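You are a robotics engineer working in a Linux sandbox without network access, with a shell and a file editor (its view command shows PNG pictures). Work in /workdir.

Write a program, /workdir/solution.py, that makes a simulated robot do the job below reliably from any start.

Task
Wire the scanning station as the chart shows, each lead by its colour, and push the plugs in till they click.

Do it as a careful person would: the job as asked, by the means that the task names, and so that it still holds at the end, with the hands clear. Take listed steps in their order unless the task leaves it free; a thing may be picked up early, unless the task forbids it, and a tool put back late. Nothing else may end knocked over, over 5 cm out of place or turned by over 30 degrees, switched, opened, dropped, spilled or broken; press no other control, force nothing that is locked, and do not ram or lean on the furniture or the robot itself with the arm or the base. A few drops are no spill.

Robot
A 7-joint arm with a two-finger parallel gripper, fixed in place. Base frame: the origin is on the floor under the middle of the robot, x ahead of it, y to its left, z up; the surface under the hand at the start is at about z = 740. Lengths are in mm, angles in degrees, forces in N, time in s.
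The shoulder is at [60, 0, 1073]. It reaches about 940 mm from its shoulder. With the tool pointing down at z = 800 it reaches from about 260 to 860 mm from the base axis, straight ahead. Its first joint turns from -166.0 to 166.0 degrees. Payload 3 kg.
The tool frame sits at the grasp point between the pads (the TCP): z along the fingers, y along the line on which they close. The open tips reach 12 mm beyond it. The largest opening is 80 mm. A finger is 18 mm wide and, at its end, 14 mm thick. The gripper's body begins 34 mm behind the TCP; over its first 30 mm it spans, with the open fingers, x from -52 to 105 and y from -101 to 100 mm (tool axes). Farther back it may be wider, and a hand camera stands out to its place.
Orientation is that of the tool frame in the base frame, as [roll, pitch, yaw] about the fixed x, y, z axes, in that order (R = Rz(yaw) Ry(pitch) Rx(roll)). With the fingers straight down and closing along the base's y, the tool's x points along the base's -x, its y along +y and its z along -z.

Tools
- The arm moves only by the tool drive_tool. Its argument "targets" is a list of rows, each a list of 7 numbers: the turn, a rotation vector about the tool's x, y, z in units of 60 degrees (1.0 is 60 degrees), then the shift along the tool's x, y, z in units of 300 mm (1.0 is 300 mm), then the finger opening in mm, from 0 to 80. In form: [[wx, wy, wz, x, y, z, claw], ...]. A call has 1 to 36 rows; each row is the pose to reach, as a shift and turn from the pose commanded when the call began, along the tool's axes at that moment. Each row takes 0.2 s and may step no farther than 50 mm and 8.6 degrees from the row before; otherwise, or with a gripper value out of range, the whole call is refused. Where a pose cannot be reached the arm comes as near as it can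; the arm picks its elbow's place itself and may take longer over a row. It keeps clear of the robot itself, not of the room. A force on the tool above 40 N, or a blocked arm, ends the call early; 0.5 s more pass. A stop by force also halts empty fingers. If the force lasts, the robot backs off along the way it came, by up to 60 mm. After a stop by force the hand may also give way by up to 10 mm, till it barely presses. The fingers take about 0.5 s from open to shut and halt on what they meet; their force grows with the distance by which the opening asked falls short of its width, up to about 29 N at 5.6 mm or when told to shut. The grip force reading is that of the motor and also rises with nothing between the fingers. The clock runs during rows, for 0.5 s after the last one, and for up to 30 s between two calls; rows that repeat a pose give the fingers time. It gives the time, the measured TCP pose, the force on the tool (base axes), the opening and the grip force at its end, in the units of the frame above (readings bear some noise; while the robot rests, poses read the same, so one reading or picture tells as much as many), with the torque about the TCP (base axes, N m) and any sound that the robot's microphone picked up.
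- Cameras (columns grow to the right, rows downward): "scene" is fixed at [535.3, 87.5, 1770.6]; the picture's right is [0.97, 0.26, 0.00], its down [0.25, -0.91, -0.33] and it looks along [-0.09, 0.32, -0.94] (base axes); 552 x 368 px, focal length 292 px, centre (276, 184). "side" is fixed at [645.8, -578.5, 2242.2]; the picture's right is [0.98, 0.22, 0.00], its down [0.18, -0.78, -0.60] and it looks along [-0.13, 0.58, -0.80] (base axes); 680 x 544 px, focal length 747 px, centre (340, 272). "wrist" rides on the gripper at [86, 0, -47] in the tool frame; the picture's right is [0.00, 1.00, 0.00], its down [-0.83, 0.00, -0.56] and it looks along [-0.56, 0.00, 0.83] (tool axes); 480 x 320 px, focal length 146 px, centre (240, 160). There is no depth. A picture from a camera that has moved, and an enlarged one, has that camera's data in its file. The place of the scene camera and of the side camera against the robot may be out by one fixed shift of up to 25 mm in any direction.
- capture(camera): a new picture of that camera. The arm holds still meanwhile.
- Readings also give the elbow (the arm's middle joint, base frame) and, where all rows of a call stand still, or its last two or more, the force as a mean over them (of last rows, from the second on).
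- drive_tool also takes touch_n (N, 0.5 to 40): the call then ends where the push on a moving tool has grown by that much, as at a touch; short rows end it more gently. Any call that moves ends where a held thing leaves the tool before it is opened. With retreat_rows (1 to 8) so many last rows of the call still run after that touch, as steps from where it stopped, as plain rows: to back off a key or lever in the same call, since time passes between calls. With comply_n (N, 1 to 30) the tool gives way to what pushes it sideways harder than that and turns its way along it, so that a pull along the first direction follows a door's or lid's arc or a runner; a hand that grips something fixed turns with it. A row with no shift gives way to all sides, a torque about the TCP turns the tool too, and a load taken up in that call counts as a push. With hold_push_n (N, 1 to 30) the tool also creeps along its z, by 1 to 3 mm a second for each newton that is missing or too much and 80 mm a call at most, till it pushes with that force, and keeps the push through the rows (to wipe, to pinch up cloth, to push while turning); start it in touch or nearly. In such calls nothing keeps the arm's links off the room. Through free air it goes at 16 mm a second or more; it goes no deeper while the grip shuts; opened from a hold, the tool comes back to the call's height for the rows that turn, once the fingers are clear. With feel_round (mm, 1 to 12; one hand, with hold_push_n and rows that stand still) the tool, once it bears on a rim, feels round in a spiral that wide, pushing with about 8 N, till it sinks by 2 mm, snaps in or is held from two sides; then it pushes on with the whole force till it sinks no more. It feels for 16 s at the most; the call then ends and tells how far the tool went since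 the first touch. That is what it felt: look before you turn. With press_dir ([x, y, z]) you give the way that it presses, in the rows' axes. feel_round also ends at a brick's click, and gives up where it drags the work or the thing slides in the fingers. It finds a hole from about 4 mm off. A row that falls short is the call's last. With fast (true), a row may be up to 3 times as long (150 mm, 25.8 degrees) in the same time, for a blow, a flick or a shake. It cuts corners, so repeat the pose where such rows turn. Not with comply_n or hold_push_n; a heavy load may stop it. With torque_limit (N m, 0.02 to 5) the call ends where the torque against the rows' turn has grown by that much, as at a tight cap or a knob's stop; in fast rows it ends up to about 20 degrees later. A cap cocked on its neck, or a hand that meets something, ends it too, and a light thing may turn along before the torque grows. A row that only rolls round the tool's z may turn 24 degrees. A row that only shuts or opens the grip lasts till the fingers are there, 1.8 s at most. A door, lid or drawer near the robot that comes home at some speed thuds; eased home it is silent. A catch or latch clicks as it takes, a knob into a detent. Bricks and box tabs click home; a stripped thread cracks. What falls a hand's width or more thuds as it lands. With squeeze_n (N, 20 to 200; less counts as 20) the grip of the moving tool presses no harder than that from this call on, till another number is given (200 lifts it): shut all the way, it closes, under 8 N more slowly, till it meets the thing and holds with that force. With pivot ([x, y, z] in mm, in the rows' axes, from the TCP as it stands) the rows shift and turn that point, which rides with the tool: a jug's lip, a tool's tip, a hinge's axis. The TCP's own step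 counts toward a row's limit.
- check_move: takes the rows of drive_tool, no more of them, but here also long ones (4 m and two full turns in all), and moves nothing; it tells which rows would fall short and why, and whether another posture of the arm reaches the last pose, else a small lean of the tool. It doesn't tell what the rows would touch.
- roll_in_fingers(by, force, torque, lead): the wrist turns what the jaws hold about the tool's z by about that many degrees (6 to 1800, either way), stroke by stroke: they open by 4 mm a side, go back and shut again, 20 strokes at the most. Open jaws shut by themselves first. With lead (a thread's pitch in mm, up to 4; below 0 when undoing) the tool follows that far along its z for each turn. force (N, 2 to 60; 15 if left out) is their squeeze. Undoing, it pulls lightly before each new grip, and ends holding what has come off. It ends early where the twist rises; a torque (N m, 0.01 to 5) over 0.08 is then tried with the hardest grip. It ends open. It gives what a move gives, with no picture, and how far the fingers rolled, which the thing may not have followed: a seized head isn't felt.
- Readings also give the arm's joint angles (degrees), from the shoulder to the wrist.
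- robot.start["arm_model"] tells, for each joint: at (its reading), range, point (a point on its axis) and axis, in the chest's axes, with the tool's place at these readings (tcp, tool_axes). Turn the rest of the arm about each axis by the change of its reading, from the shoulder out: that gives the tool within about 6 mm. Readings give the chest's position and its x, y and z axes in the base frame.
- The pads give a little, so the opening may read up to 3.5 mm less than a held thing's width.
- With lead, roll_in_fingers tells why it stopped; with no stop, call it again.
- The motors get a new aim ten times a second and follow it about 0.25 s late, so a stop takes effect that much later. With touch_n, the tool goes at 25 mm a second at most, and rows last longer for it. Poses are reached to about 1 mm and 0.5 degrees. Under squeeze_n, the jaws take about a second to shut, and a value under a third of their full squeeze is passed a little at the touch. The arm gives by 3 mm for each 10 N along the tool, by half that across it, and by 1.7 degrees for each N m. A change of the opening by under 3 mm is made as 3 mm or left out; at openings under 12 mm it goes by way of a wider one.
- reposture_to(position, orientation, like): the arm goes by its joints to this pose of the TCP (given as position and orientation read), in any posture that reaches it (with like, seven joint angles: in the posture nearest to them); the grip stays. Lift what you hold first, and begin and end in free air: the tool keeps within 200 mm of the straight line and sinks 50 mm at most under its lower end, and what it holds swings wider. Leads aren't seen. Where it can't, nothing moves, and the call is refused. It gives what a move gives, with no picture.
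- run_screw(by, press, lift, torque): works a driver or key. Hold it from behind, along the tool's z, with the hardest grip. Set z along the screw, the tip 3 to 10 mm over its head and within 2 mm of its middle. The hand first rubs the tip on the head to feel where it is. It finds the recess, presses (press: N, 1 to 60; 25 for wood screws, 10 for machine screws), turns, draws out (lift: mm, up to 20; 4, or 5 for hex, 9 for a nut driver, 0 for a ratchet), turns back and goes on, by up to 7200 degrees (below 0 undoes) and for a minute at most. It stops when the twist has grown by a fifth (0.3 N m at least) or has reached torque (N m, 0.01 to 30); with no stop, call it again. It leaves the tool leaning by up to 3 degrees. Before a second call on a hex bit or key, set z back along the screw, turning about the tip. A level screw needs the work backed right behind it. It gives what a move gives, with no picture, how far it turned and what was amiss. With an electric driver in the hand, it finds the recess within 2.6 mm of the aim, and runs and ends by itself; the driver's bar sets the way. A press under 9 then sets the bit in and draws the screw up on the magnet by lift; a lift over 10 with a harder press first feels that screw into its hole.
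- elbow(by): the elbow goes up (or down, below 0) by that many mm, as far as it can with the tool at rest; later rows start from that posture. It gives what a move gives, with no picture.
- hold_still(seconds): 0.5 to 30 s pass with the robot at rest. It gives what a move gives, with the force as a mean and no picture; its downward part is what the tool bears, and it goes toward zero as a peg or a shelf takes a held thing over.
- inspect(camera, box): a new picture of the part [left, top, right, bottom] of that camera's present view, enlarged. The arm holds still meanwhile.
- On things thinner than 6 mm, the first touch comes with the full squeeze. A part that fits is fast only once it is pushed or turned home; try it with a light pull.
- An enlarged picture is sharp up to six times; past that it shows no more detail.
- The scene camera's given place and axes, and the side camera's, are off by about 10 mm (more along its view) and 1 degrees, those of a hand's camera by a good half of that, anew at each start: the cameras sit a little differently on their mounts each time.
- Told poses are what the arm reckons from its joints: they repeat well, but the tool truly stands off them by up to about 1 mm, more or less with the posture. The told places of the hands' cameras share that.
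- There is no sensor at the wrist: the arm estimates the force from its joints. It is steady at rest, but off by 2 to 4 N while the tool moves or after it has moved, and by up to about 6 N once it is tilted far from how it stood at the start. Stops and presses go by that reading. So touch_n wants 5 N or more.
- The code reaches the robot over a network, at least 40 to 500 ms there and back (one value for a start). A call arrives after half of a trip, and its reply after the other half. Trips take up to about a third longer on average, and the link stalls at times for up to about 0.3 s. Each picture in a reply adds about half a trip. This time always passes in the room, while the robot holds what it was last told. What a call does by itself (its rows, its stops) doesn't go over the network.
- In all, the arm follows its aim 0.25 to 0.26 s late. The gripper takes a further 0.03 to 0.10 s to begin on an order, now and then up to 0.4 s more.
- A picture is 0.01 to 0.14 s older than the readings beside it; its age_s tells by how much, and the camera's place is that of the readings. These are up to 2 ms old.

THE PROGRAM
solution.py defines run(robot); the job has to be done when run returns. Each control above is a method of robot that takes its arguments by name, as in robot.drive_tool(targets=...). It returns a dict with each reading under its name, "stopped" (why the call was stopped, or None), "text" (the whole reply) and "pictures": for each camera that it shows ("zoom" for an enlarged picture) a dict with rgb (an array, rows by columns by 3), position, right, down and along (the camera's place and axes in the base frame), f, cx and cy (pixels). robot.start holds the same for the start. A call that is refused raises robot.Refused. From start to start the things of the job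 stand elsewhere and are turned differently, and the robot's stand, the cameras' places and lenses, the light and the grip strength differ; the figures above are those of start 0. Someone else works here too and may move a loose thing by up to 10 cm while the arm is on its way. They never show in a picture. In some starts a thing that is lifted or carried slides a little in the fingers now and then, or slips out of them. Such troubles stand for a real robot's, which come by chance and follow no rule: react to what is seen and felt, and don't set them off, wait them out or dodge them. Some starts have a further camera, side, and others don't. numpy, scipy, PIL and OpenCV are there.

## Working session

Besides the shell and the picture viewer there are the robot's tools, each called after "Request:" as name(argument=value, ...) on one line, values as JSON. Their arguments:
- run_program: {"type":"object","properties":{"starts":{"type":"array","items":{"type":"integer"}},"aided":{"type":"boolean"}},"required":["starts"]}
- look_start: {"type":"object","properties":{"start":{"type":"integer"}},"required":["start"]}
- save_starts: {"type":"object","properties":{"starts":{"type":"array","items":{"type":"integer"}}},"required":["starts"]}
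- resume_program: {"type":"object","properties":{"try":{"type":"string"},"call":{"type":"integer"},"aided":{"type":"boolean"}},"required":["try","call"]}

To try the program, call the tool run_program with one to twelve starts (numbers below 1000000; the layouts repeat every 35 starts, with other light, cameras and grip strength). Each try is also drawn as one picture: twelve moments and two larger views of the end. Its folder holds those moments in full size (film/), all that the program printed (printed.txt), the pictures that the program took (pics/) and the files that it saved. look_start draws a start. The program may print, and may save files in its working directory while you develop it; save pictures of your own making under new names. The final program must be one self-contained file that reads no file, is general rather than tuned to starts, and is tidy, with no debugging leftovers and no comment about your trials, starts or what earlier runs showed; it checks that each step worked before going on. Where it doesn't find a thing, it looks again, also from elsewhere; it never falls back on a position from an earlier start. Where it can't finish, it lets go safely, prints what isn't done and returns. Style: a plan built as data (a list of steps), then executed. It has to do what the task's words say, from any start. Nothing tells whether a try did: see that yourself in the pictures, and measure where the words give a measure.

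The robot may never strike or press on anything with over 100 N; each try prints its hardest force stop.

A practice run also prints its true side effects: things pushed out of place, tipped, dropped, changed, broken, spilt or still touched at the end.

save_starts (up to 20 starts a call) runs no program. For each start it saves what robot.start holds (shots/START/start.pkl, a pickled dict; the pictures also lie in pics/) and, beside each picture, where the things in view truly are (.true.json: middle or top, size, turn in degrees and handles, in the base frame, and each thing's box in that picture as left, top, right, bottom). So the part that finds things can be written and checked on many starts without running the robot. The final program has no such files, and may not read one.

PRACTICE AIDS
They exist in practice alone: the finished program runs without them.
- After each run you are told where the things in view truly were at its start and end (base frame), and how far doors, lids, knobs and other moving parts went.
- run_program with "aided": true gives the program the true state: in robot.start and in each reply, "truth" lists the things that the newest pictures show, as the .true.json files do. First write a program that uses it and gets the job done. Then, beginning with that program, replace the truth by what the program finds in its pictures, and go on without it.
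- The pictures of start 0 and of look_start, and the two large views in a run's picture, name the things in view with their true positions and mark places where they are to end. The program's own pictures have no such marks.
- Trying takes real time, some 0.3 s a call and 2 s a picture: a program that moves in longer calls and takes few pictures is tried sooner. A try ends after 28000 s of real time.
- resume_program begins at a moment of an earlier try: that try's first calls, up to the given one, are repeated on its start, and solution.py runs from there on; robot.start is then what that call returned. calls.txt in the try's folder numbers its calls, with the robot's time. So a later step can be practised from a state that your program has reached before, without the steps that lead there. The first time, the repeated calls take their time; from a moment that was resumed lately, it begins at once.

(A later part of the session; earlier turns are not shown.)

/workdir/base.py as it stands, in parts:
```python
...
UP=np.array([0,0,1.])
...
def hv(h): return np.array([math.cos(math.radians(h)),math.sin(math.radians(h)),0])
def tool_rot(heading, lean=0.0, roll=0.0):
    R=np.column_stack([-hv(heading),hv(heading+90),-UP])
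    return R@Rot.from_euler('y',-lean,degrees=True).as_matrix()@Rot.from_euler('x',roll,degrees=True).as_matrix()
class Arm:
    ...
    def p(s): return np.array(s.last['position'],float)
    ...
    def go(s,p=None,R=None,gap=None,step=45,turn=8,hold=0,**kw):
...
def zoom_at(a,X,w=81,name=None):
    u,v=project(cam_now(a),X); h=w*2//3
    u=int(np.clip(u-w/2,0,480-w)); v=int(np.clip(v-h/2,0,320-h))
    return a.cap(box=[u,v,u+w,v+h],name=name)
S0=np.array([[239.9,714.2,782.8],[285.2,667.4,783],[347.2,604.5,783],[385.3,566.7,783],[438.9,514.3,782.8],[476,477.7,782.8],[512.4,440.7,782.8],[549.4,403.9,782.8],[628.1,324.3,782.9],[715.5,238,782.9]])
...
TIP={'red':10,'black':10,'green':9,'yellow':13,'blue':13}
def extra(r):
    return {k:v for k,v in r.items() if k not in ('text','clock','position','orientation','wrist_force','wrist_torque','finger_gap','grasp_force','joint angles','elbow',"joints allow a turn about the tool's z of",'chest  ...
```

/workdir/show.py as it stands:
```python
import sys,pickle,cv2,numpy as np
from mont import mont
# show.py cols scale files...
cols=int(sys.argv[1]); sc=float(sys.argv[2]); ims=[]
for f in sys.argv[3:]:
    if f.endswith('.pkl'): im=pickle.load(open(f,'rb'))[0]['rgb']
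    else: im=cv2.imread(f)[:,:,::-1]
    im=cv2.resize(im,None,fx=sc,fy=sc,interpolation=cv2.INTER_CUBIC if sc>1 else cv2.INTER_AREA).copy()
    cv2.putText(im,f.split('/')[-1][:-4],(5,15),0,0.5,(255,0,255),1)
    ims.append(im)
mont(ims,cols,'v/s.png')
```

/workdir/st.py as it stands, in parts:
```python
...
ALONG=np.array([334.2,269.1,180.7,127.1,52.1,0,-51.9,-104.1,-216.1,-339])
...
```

View /workdir/start0/pics/000_side.png

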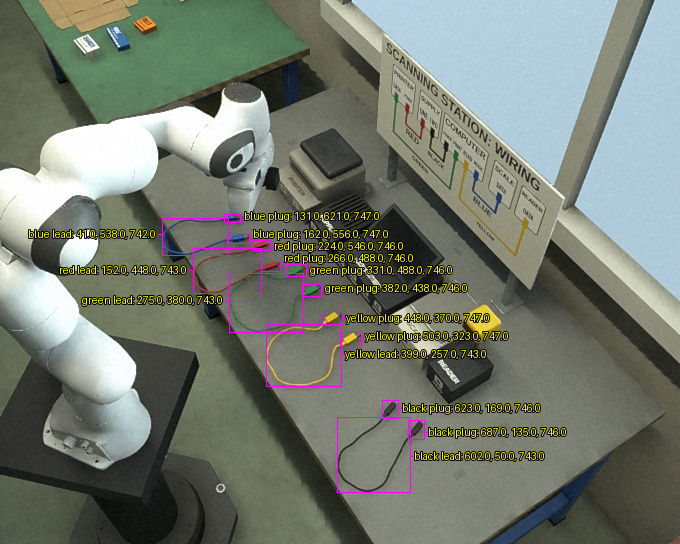

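```bash
cd /workdir; for s in 0 2 8; do echo == $s; cat runs/009_start$s/printed.txt | cut -c1-260; done; cat runs/010_start0/printed.txt | cut -c1-250| tail -30; cat mont.py; cat geo.py
```

```text
== 0
row 44.3644875306534 6.6 [484. 482. 782.] 44.5
rej 0 4 0.85
rej 0 4 0.83
rej 0 5 0.83
rej 0 4 0.81
rej 0 5 0.83
rej 0 6 0.85
rej 0 4 0.81
rej 0 5 0.83
rej 0 6 0.84
rej 0 9 0.63
rej 0 2 0.83
rej 1 9 0.62
cal [ 2.3  -1.98  3.34  0.44 -0.05  0.05] rms 0.12 h 44.85 [475.9 476.9 782.7]
s [ 336.5  269.1  181.1  126.1   52.1    0.   -52.  -104.  -216.1 -340.6]
d [ 4.9 -0.9 -0.5  5.8 -0.1  0.   0.2  0.4  0.5  4.4]
z [777.1 782.8 783.  777.6 782.7 782.7 782.8 782.8 782.6 779.5]
red->1 at s=227 d=130 z=746.0 hd=-9 tilt=90 ft=[740.0, 753.0] grip 12.4 753.1 push [ 1.5  0.1 -0.7] [-2.  -0.9 -0.2] snap stopped in row 14: the force on the tool changed by as much as was asked; the commanded pose now lies on the row's line, as far along as t
red->2 at s=154 d=137 z=746.0 hd=-35 tilt=90 ft=[740.0, 753.0] grip 12.2 756.7 push [ 1.8 -0.  -1.8] [-2.1 -0.4 -1.1] snap stopped in row 13: the force on the tool changed by as much as was asked; the commanded pose now lies on the row's line, as far along as 
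green->5 at s=39 d=94 z=746.0 hd=0 tilt=90 ft=[740.0, 752.0] grip 16.2 754.7 push [-6.5 -1.1  1.5] [-2.5 -0.  -0.1] None stopped in row 8: the force on the tool changed by as much as was asked; the commanded pose now lies on the row's line, as far along as the
green->0 at s=111 d=91 z=746.0 hd=-7 tilt=90 ft=[740.0, 752.0] grip 16.2 753.6 push [-13.2  -0.1  -0.7] [-4.4 -0.9  0.1] None stopped in row 6: the force on the tool changed by as much as was asked; the commanded pose now lies on the row's line, as far along a
yellow->6 at s=-56 d=95 z=747.0 hd=4 tilt=90 ft=[740.0, 754.0] grip 15.5 753.1 push [ 2.4  0.  -1.2] [-3.5 -0.9 -1. ] snap stopped in row 15: the force on the tool changed by as much as was asked; the commanded pose now lies on the row's line, as far along as 
yellow->9 at s=-128 d=89 z=747.0 hd=4 tilt=90 ft=[740.0, 754.0] grip 15.5 753.5 push [-13.8   0.2  -0.7] [-0.6  1.7 -0.8] None stopped in row 7: the force on the tool changed by as much as was asked; the commanded pose now lies on the row's line, as far along 
black->3 at s=-322 d=113 z=746.0 hd=17 tilt=90 ft=[740.0, 753.0] grip 12.2 756.1 push [-14.    0.3  -0.9] [-1.  -0.3  0.9] None stopped in row 6: the force on the tool changed by as much as was asked; the commanded pose now lies on the row's line, as far along
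black->4 at s=-136 d=193 z=746.0 hd=-84 tilt=90 ft=[740.0, 753.0] grip 12.2 756.6 push [ 1.7 -0.3 -1.5] [-1.9 -0.4  0.1] snap stopped in row 13: the force on the tool changed by as much as was asked; the commanded pose now lies on the row's line, as far along 
blue->8 at s=277 d=167 z=747.0 hd=-20 tilt=90 ft=[740.0, 754.0] grip 15.5 756.4 STOP stopped in row 2: the force on the tool passed its limit at 40 N (the readings are from after the stop); the commanded pose is now the measured one [-1.0, 0.0, 0.7] STOP stopp
blue->7 at s=125 d=161 z=747.0 hd=96 tilt=90 ft=[740.0, 754.0] grip 15.5 753.6 push [-13.7  -2.4  -0.5] [-2.7 -0.6  0.5] None stopped in row 9: the force on the tool changed by as much as was asked; the commanded pose now lies on the row's line, as far along a
== 2
row 49.19429105352839 6.5 [474. 556. 782.] 44.3
rej 0 9 0.66
rej 1 9 0.67
cal [ 1.66  1.8  -1.28  0.36 -0.64  0.17] rms 0.17 h 44.63 [475.9 550.  784. ]
s [ 336.9  270.   181.6  126.8   52.2    0.   -52.  -104.1 -216.2 -339.2]
d [ 3.1 -1.7 -0.8  2.2 -0.2  0.   0.2  0.6  0.8  1. ]
z [779.1 783.9 783.7 781.5 783.9 784.  784.1 784.  784.  784.5]
red->1 at s=132 d=189 z=747.0 hd=2 tilt=88 ft=[740.0, 754.0] grip 12.4 753.9 push [-0.9 -2.  -1.9] [-2.8 -2.7 -0.4] snap stopped in row 12: the force on the tool changed by as much as was asked; the commanded pose now lies on the row's line, as far along as th
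red->2 at s=70 d=171 z=746.0 hd=-66 tilt=90 ft=[740.0, 753.0] grip 12.2 752.7 push [-0.9 -1.3 -1.5] [-7.8 -1.5  0.2] snap stopped in row 12: the force on the tool changed by as much as was asked; the commanded pose now lies on the row's line, as far along as t
green->5 at s=22 d=125 z=746.0 hd=-29 tilt=90 ft=[740.0, 752.0] grip 16.2 756.7 push [ 0.5 -1.1 -1.4] [-5.1 -2.2  0.1] snap stopped in row 12: the force on the tool changed by as much as was asked; the commanded pose now lies on the row's line, as far along as
green->0 at s=85 d=89 z=746.0 hd=-30 tilt=90 ft=[740.0, 752.0] grip 16.2 753.1 push [-15.2   1.2  -1.3] [-5.6 -1.4  0.7] None stopped in row 5: the force on the tool changed by as much as was asked; the commanded pose now lies on the row's line, as far along a
yellow->6 at s=-42 d=58 z=747.0 hd=-6 tilt=90 ft=[740.0, 754.0] grip 15.1 755.3 push [-12.7  -0.5   1.8] [ 0.3  0.  -0.7] None stopped in row 7: the force on the tool changed by as much as was asked; the commanded pose now lies on the row's line, as far along 
yellow->9 at s=-102 d=93 z=747.0 hd=-20 tilt=90 ft=[740.0, 754.0] grip 15.4 753.8 push [-11.4  -0.6   0.6] [-5.2 -0.6 -0.1] None stopped in row 8: the force on the tool changed by as much as was asked; the commanded pose now lies on the row's line, as far alon
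black->3 at s=-214 d=48 z=746.0 hd=-8 tilt=90 ft=[740.0, 753.0] grip 12.2 758.4 push [-3.  -0.8  0.4] [-7.5 -2.9  1.5] snap stopped in row 11: the force on the tool changed by as much as was asked; the commanded pose now lies on the row's line, as far along as
black->4 at s=-156 d=159 z=747.0 hd=-78 tilt=88 ft=[740.0, 755.0] grip 12.4 753.0 push [-1.5 -1.3 -1.5] [-6.8 -2.2  0.5] snap stopped in row 11: the force on the tool changed by as much as was asked; the commanded pose now lies on the row's line, as far along 
blue->8 at s=357 d=71 z=747.0 hd=-25 tilt=90 ft=[740.0, 754.0] grip 0.0 766.6 push [ 8.6 -0.2  0.7] [-16.8   0.8   2.6] None None
blue->7 at s=423 d=41 z=747.0 hd=-25 tilt=90 ft=[740.0, 754.0] grip 0.0 813.2 push [13.9 -1.5 -2.9] [-1.7  0.7 -1. ] None None
== 8
row 41.63891184426497 7.0 [506. 441. 782.] 44.5
rej 0 9 0.65
rej 1 9 0.63
cal [-2.19  3.97  9.05  0.02  0.13 -0.56] rms 0.11 h 44.81 [511.3 444.  782.6]
s [ 333.6  269.1  180.9  127.2   52.     0.   -51.9 -103.9 -215.7 -336.6]
d [-2.3 -0.3  0.5 -3.2 -0.2  0.   0.3  0.6  1.  -3.8]
z [783.1 781.5 781.4 784.9 782.6 782.6 782.5 782.5 782.3 787.1]
red->1 at s=267 d=52 z=746.0 hd=-5 tilt=90 ft=[740.0, 753.0] grip 12.2 758.0 push [-9.3  0.8 -0.4] [-1.1 -0.8  0.7] None stopped in row 8: the force on the tool changed by as much as was asked; the commanded pose now lies on the row's line, as far along as the
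red->2 at s=195 d=57 z=746.0 hd=-4 tilt=90 ft=[740.0, 753.0] grip 12.2 753.8 push [-0.3 -1.2  0.3] [-3.4 -1.7  2.3] snap stopped in row 12: the force on the tool changed by as much as was asked; the commanded pose now lies on the row's line, as far along as th
green->5 at s=-38 d=114 z=746.0 hd=-31 tilt=90 ft=[740.0, 752.0] grip 16.2 752.5 push [-7.6  1.6 -0.3] [-2.   0.1  0.3] None stopped in row 7: the force on the tool changed by as much as was asked; the commanded pose now lies on the row's line, as far along as
green->0 at s=25 d=77 z=746.0 hd=-31 tilt=90 ft=[740.0, 752.0] grip 16.3 755.8 push [-4.8 -0.9 -1.9] [-0.9  0.4 -0.9] snap stopped in row 10: the force on the tool changed by as much as was asked; the commanded pose now lies on the row's line, as far along as 
yellow->6 at s=-114 d=138 z=747.0 hd=-5 tilt=90 ft=[740.0, 754.0] grip 15.4 752.7 push [-14.6   0.4  -0.8] [-0.3 -1.  -0.3] None stopped in row 7: the force on the tool changed by as much as was asked; the commanded pose now lies on the row's line, as far alon
yellow->9 at s=-185 d=142 z=747.0 hd=-18 tilt=90 ft=[740.0, 754.0] grip 15.4 752.6 push [-7.8 -0.3 -0.4] [-1.1  0.4  0.6] None stopped in row 10: the force on the tool changed by as much as was asked; the commanded pose now lies on the row's line, as far along
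black->3 at s=-262 d=113 z=746.0 hd=-8 tilt=90 ft=[740.0, 753.0] grip 12.2 754.2 push [ 2.7 -1.5 -2.9] [-1.7 -0.6  1.3] snap stopped in row 14: the force on the tool changed by as much as was asked; the commanded pose now lies on the row's line, as far along a
black->4 at s=-212 d=171 z=746.0 hd=-93 tilt=90 ft=[740.0, 753.0] grip 12.4 753.1 push [-1.1 -1.4 -1.1] [-2.  -2.2  0.9] snap stopped in row 12: the force on the tool changed by as much as was asked; the commanded pose now lies on the row's line, as far along 
blue->8 at s=213 d=177 z=747.0 hd=7 tilt=90 ft=[740.0, 754.0] grip 16.3 759.9 push [ 3.3  0.1 -0.6] [-4.4  0.4  1. ] None stopped in row 15: the force on the tool changed by as much as was asked; the commanded pose now lies on the row's line, as far along as t
blue->7 at s=38 d=213 z=747.0 hd=93 tilt=90 ft=[740.0, 754.0] grip 15.4 752.2 push [-12.9  -0.   -0.1] [-1.1 -0.6  0.7] None stopped in row 7: the force on the tool changed by as much as was asked; the commanded pose now lies on the row's line, as far along as
-230 200 6 752.4 [-1.8, 0.8, 1.1] stopped in row 1: the force on the tool changed by as much as was asked; the commanded pose now lies on the row's line, as far along as the tool got
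-230 200 10 752.5 [0.3, -0.9, 0.9] stopped in row 1: the force on the tool passed its limit at 40 N (the readings are from after the stop); the commanded pose is now the measured one
(754, 754.0, 0.81) (753, 753.1, 1.54) (752, 752.6, 2.37) (751, 752.6, 3.71) (750, 752.6, 6.39) (749, 752.6, 9.15) 
-230 60 6 752.6 [0.2, -1.1, 2.3] stopped in row 1: the force on the tool passed its limit at 40 N (the readings are from after the stop); the commanded pose is now the measured one
-230 60 10 752.6 [0.4, -0.1, -0.4] stopped in row 1: the force on the tool changed by as much as was asked; the commanded pose now lies on the row's line, as far along as the tool got
(754, 753.7, 1.17) (753, 752.7, 1.46) (752, 752.6, 3.77) (751, 752.6, 6.83) (750, 752.6, 9.06) (749, 752.6, 11.13) 
0 40 6 759.1 [-0.3, -0.3, 0.5] stopped in row 1: the force on the tool changed by as much as was asked; the commanded pose now lies on the row's line, as far along as the tool got
0 40 10 759.1 [0.8, -0.4, 0.7] stopped in row 1: the force on the tool changed by as much as was asked; the commanded pose now lies on the row's line, as far along as the tool got
Traceback (most recent call last):
  File "solution.py", line 68, in run
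    r=a.go(W(s,d,z),hold=2); print((z,r['position'][2],r['mean force'][2]),end=' ')
                                                       ~^^^^^^^^^^^^^^
KeyError: 'mean force'
import pickle,cv2,numpy as np,sys
def mont(ims,cols,name):
    h=max(i.shape[0] for i in ims); w=max(i.shape[1] for i in ims)
    rows=(len(ims)+cols-1)//cols
    M=np.zeros((rows*h,cols*w,3),np.uint8)
    for k,i in enumerate(ims):
        M[k//cols*h:k//cols*h+i.shape[0],k%cols*w:k%cols*w+i.shape[1]]=i
    cv2.imwrite(name,M[:,:,::-1])
if __name__=='__main__':
  for cam in ['scene','side','wrist']:
    ims=[]
    for s in range(35):
        d=pickle.load(open(f'shots/{s}/start.pkl','rb'))
        if cam=='scene': print(s,d['position'],d['orientation'],d['chest position'],{c:(p['rgb'].shape[:2],p['f']) for c,p in d['pictures'].items()},d['pictures']['scene']['position'])
        if cam in d['pictures']:
            im=d['pictures'][cam]['rgb'].copy()
            cv2.putText(im,str(s),(5,25),0,0.9,(255,0,255),2)
            ims.append(im)
    for k in range(0,len(ims),9): mont(ims[k:k+9],3,f'v/{cam}{k//9}.png')
import pickle,numpy as np,cv2
def L(f): return pickle.load(open(f,'rb'))
def ray(p,u,v):
    d=p['along']+p['right']*(u-p['cx'])/p['f']+p['down']*(v-p['cy'])/p['f']; return d/np.linalg.norm(d)
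def onz(p,u,v,z):
    d=ray(p,u,v); return p['position']+d*(z-p['position'][2])/d[2]
def proj(p,X):
    d=np.asarray(X,float)-p['position']; z=d@p['along']
    return np.stack([p['cx']+p['f']*(d@p['right'])/z,p['cy']+p['f']*(d@p['down'])/z],-1)
def tri(obs):
    A=np.zeros((3,3));b=np.zeros(3)
    for p,u,v in obs:
        d=ray(p,u,v); M=np.eye(3)-np.outer(d,d); A+=M; b+=M@p['position']
    return np.linalg.solve(A,b)
```

View /workdir/runs/009_start0/film.png

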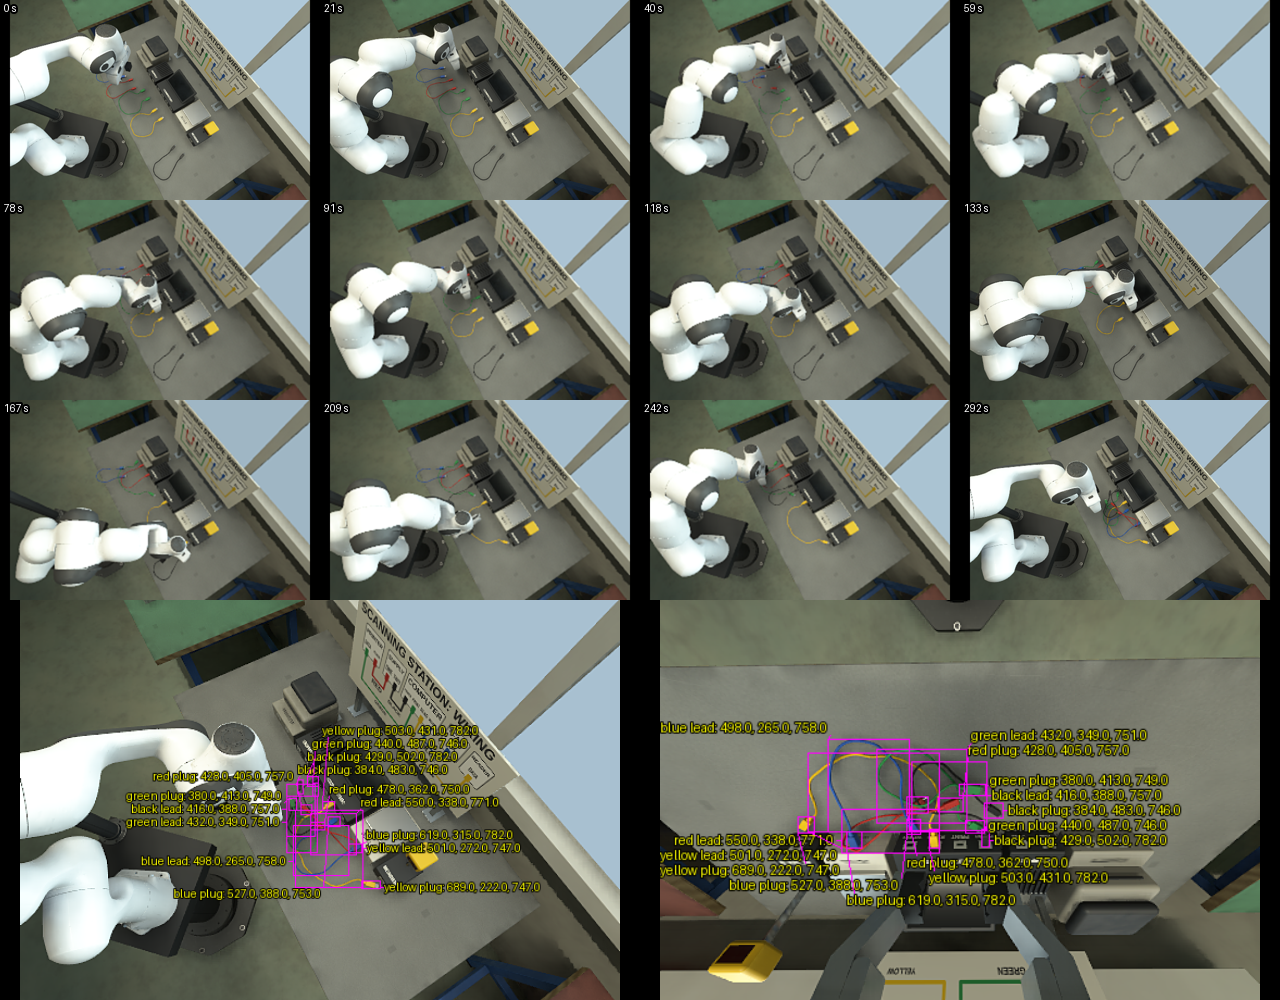

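```bash
cd /workdir; D=runs/009_start0; python show.py 4 0.62 $D/p1_top.pkl $D/p1_g.pkl $D/p1_h.pkl $D/p1_i.pkl $D/p5_top.pkl $D/p5_g.pkl $D/p5_h.pkl $D/p5_i.pkl $D/p7_top.pkl $D/p7_g.pkl $D/p7_h.pkl $D/p7_i.pkl
```

```text
(no output)
```

View /workdir/v/s.png

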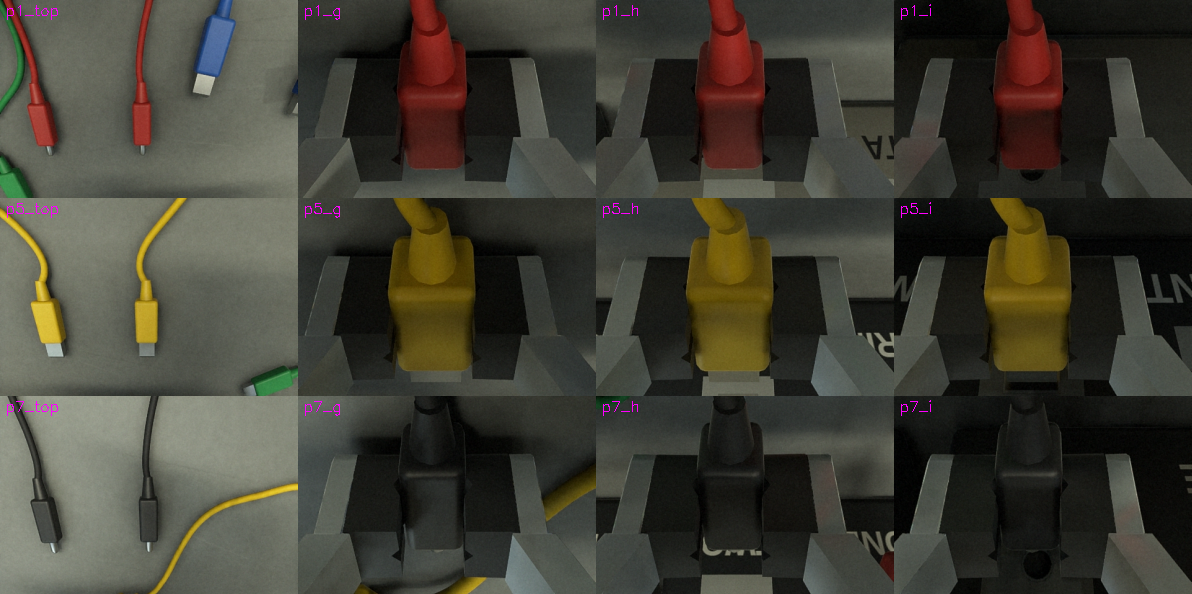

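```bash
cd /workdir; cat > e3.py <<'EOF'
def wrap(a): return (a+180)%360-180
def run(robot):
    a=Arm(robot); h=45.; f,l=hv(h),hv(h+90); R=tool_rot(h); X=S0.copy(); o=X[5]*[1,1,0]
    W=lambda s,d,z:o+l*s-f*d+UP*z
    T=robot.start['truth']
    for col,idx,si,offs in [('red',1,1,[(2.5,0),(0,2.5),(0,-3),(-3,3),(0,0)]),('green',0,5,[(2.5,0),(0,2.5),(0,-3),(-3,3)]),('yellow',0,9,[(0,0),(2.5,0),(0,2.5),(0,-3),(-3,3)])]:
        ts=sorted([t for t in T if t['name']==col+' plug'],key=lambda t:np.array(t['centre'])@l); t=ts[idx]
        hd=h+wrap(t['yaw']+90-h); P=np.array(t['centre'])+hv(hd)*((t['size'][2]/2-TIP[col])-15-2)
        a.go([P[0],P[1],880],tool_rot(hd),gap=34); a.go([P[0],P[1],775]); a.go([P[0],P[1],756],step=10)
        r=a.go(gap=0,hold=2); dz=a.p[2]-(740+t['size'][1]/2)
        a.go(a.cp+UP*45,step=10); a.go(W(ALONG[si],90,800),R,step=25)
        for ol,oz in offs:
            S=X[si]+UP*(dz+oz)+l*ol; reach=17+TIP[col]
            a.go(S-f*(reach+3),R,step=25)
            t0=a.last['clock']
            r=a.go(hold=3,hold_push_n=20,feel_round=4,press_dir=[-1,0,0]); e=a.p-(X[si]+UP*dz-f*17); F=np.array(r['wrist_force'])
            print(col,(ol,oz),np.round([e@f,e@l,e[2]],1),np.round([F@f,F@l,F[2]],1),round(r['clock']-t0,1),extra(r))
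            if ol==2.5: print(r['text'])
            a.cp,a.cR=a.p,a.R
            zoom_at(a,a.p+f*-3,w=102,name=f'{col}_{ol}_{oz}')
            out=[]
            for k in range(12):
                r=a.go(a.cp-f*1.5,hold=1); out.append(round(np.array(r['wrist_force'])@f))
            print('   pull',out,extra(r),r['finger_gap'])
        a.go(a.cp-f*50); a.go([*a.cp[:2],757],step=10); a.go(gap=30,hold=2); a.go(a.cp+UP*100)
EOF
cat base.py <(grep -v '^from base' st.py) e3.py > solution.py
```

```text
(no output)
```

Request:
run_program(starts=[0], aided=true)

```text
start 0: the program ran to its end; ended at 303 s after 240 calls; force stops 0; side effects: none; picture: runs/011_start0/film.png
truly, at the start (base frame, mm): red lead middle [152.0, 448.0, 743.0]; red plug middle [224.0, 546.0, 746.0], turned -54.0 degrees; red plug middle [266.0, 488.0, 746.0], turned -54.0 degrees; black lead middle [602.0, 50.0, 743.0]; black plug middle [623.0, 169.0, 746.0], turned -28.0 degrees; black plug middle [687.0, 135.0, 746.0], turned -28.0 degrees; green lead middle [275.0, 380.0, 743.0]; green plug middle [331.0, 488.0, 746.0], turned -44.0 degrees; green plug middle [382.0, 438.0, 746.0], turned -45.0 degrees; yellow lead middle [399.0, 257.0, 743.0]; yellow plug middle [448.0, 370.0, 747.0], turned -41.0 degrees; yellow plug middle [503.0, 323.0, 747.0], turned -41.0 degrees; blue lead middle [41.0, 538.0, 742.0]; blue plug middle [131.0, 621.0, 747.0], turned -65.0 degrees; blue plug middle [162.0, 556.0, 747.0], turned -65.0 degrees
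truly, at the end (base frame, mm): red lead middle [144.0, 510.0, 744.0]; red plug middle [229.0, 610.0, 746.0], turned -55.0 degrees; red plug middle [274.0, 491.0, 746.0], turned -86.0 degrees; black lead middle [602.0, 50.0, 743.0]; black plug middle [621.0, 171.0, 746.0], turned -27.0 degrees; black plug middle [687.0, 135.0, 746.0], turned -28.0 degrees; green lead middle [299.0, 362.0, 743.0]; green plug middle [331.0, 488.0, 746.0], turned -40.0 degrees; green plug middle [415.0, 415.0, 746.0], turned -42.0 degrees; yellow lead middle [508.0, 175.0, 744.0]; yellow plug middle [453.0, 368.0, 747.0], turned 15.0 degrees; yellow plug middle [660.0, 176.0, 747.0], turned -56.0 degrees; blue lead middle [41.0, 538.0, 742.0]; blue plug middle [131.0, 621.0, 747.0], turned -65.0 degrees; blue plug middle [162.0, 556.0, 747.0], turned -65.0 degrees
7, 8, 3, 4, -1, 1, 0, 1, 1, 2] {} 15.1
yellow (2.5, 0) [ 1.2 -0.4 -0.5] [-3.8 -1.6  0.6] 5.7 {'stopped': 'stopped in row 4: it sank and bears again, or is held from two sides; the commanded pose is now the measured one', 'mean force': [-6.73, -6.65, 1.68], 'the tool went since the first touch': [10.9, 7.5, -0.5], 'heard': 'snap', 'stopped in row 4': 'it sank and bears again, or is held from two sides; the commanded pose is now the measured one'}
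clock: 230.5
position: [704.6, 226.5, 790.5]
orientation: [-179.6, -1.2, -135.3]
wrist_force: [-1.6, -3.8, 0.6]
mean force: [-6.73, -6.65, 1.68]
wrist_torque: [0.21, -0.13, 0.0]
finger_gap: 15.1
grasp_force: 28.7
joint angles: [20.0, 45.8, -0.5, 93.2, -0.7, 42.0, -24.6]
elbow: [327.1, 95.8, 1233.9]
joints allow a turn about the tool's z of: [170.0, -210.0]
the tool went since the first touch: [10.9, 7.5, -0.5]
chest position: [0.1, 0.2, 1073.0]
chest axes: [[1.0, 0.0, 0.0], [0.0, 1.0, 0.0], [0.0, 0.0, 1.0]]
heard: snap
stopped in row 4: it sank and bears again, or is held from two sides; the commanded pose is now the measured one
   pull [0, 4, 7, 7, 3, 3, -1, -1, 0, 1, 1, 0] {} 15.1
yellow (0, 2.5) [-3.2 -0.9  0.1] [-2.9 -0.5 -0.9] 3.5 {'stopped': 'stopped in row 4: it sank and bears again, or is held from two sides; the commanded pose is now the measured one', 'mean force': [-5.88, -6.14, -0.19], 'the tool went since the first touch': [6.1, 4.9, -0.6], 'stopped in row 4': 'it sank and bears again, or is held from two sides; the commanded pose is now the measured one'}
   pull [0, 4, 4, 1, 1, 1, 0, 0, -1, 1, 2, 2] {} 15.1
yellow (0, -3) [ 1.1 -0.6 -0.8] [-3.3 -1.3 -1.2] 3.9 {'stopped': 'stopped in row 4: it sank and bears again, or is held from two sides; the commanded pose is now the measured one', 'mean force': [-7.05, -7.11, 2.3], 'the tool went since the first touch': [8.3, 7.9, 1.0], 'heard': 'snap', 'stopped in row 4': 'it sank and bears again, or is held from two sides; the commanded pose is now the measured one'}
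   pull [1, 5, 6, 7, 2, 4, -1, 1, 1, 1, 1, 1] {} 15.1
yellow (-3, 3) [-2.4 -0.8  0.3] [-2.7 -0.3 -1.1] 6.6 {'stopped': 'stopped in row 4: it sank and bears again, or is held from two sides; the commanded pose is now the measured one', 'mean force': [-7.63, -7.59, 0.49], 'the tool went since the first touch': [5.1, 8.6, -2.4], 'stopped in row 4': 'it sank and bears again, or is held from two sides; the commanded pose is now the measured one'}
   pull [1, 4, 11, -1, -2, 1, 0, 0, 1, 1, 1, 0] {} 15.1
```

```bash
cd /workdir; grep -E "^(red|green|yellow|   pull)" runs/011_start0/printed.txt | sed -E "s/'stopped in row [0-9]': '[^']*'//; s/; the commanded pose is now the measured one//; s/'the tool went since the first touch'/went/" | cut -c1-230
```

```text
red (2.5, 0) [ 1.9 -0.4 -0.7] [-3.1 -1.1 -1.5] 5.4 {'stopped': 'stopped in row 4: it sank and bears again, or is held from two sides', 'mean force': [-6.58, -8.08, 0.65], went: [8.9, 4.7, -0.5], 'heard': 'snap', }
   pull [1, 5, 7, 7, -2, 1, 0, 0, 1, 0, 0, 0] {} 12.2
red (0, 2.5) [ 1.9 -0.3 -0.5] [-3.3 -1.6 -0.9] 5.6 {'stopped': 'stopped in row 4: it sank and bears again, or is held from two sides', 'mean force': [-6.35, -7.37, 0.1], went: [7.4, 6.2, -2.7], 'heard': 'snap', }
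   pull [1, 5, 7, 9, -1, 1, 1, 0, 0, 1, 0, 0] {} 12.2
red (0, -3) [ 1.8 -0.5 -0.8] [-2.4 -0.  -0.7] 3.8 {'stopped': 'stopped in row 4: it sank and bears again, or is held from two sides', 'mean force': [-5.92, -8.0, 1.99], went: [6.3, 5.9, 0.5], 'heard': 'snap', }
   pull [1, 5, 6, 7, -1, -1, 0, 0, 1, 1, 0, 0] {} 12.2
red (-3, 3) [ 1.9 -0.5 -0.5] [-2.7 -0.1 -0.1] 5.9 {'stopped': 'stopped in row 4: it sank and bears again, or is held from two sides', 'mean force': [-6.67, -7.31, 1.07], went: [5.1, 8.4, -2.6], 'heard': 'snap', }
   pull [1, 5, 7, 8, 0, 0, 2, 0, 0, 1, 1, 1] {} 12.2
red (0, 0) [ 1.9 -0.2 -0.2] [-3.1 -0.8 -0.4] 4.2 {'stopped': 'stopped in row 4: it sank and bears again, or is held from two sides', 'mean force': [-5.63, -8.37, 0.16], went: [5.2, 5.4, 0.3], 'heard': 'snap', }
   pull [2, 5, 7, 8, 0, 2, 1, 0, 1, 0, 0, 1] {} 12.2
green (2.5, 0) [ 1.5 -0.4  0.5] [-1.6 -0.8 -0.2] 7.4 {'stopped': 'stopped in row 4: it sank and bears again, or is held from two sides', 'mean force': [-6.61, -6.56, -0.15], went: [8.9, 4.4, 1.0], 'heard': 'snap', }
   pull [2, 5, 8, 8, 9, 0, 1, 0, -1, 0, 1, 2] {} 16.2
green (0, 2.5) [ 1.2 -0.4  0.8] [-2.8 -0.1  0.5] 3.8 {'stopped': 'stopped in row 4: it sank and bears again, or is held from two sides', 'mean force': [-6.97, -8.03, 0.49], went: [6.5, 6.0, -0.8], 'heard': 'snap', }
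   pull [1, 5, 7, 9, 0, 0, 0, 0, 0, 0, 1, 1] {} 16.2
green (0, -3) [ 1.4 -0.4  0.4] [-2.1 -0.9 -1.3] 6.9 {'stopped': 'stopped in row 4: it sank and bears again, or is held from two sides', 'mean force': [-6.57, -6.93, 0.99], went: [6.8, 6.0, 4.6], 'heard': 'snap', }
   pull [2, 6, 8, 9, 0, 0, 1, 1, 2, 0, 1, 2] {} 16.2
green (-3, 3) [-2.1 -0.8  1.7] [-3.4 -1.   0.5] 6.8 {'stopped': 'stopped in row 4: it sank and bears again, or is held from two sides', 'mean force': [-6.64, -7.39, 1.15], went: [1.8, 5.9, -1.7], }
   pull [2, 4, -1, 1, 0, 1, 1, 0, 0, 1, 0, 1] {} 16.2
yellow (0, 0) [ 0.9 -0.5 -0.5] [-3.2 -0.6 -2.1] 4.0 {'stopped': 'stopped in row 4: it sank and bears again, or is held from two sides', 'mean force': [-6.38, -6.81, 1.83], went: [6.6, 6.5, 0.5], 'heard': 'snap', }
   pull [1, 4, 7, 8, 3, 4, -1, 1, 0, 1, 1, 2] {} 15.1
yellow (2.5, 0) [ 1.2 -0.4 -0.5] [-3.8 -1.6  0.6] 5.7 {'stopped': 'stopped in row 4: it sank and bears again, or is held from two sides', 'mean force': [-6.73, -6.65, 1.68], went: [10.9, 7.5, -0.5], 'heard': 'snap', }
   pull [0, 4, 7, 7, 3, 3, -1, -1, 0, 1, 1, 0] {} 15.1
yellow (0, 2.5) [-3.2 -0.9  0.1] [-2.9 -0.5 -0.9] 3.5 {'stopped': 'stopped in row 4: it sank and bears again, or is held from two sides', 'mean force': [-5.88, -6.14, -0.19], went: [6.1, 4.9, -0.6], }
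   pull [0, 4, 4, 1, 1, 1, 0, 0, -1, 1, 2, 2] {} 15.1
yellow (0, -3) [ 1.1 -0.6 -0.8] [-3.3 -1.3 -1.2] 3.9 {'stopped': 'stopped in row 4: it sank and bears again, or is held from two sides', 'mean force': [-7.05, -7.11, 2.3], went: [8.3, 7.9, 1.0], 'heard': 'snap', }
   pull [1, 5, 6, 7, 2, 4, -1, 1, 1, 1, 1, 1] {} 15.1
yellow (-3, 3) [-2.4 -0.8  0.3] [-2.7 -0.3 -1.1] 6.6 {'stopped': 'stopped in row 4: it sank and bears again, or is held from two sides', 'mean force': [-7.63, -7.59, 0.49], went: [5.1, 8.6, -2.4], }
   pull [1, 4, 11, -1, -2, 1, 0, 0, 1, 1, 1, 0] {} 15.1
```

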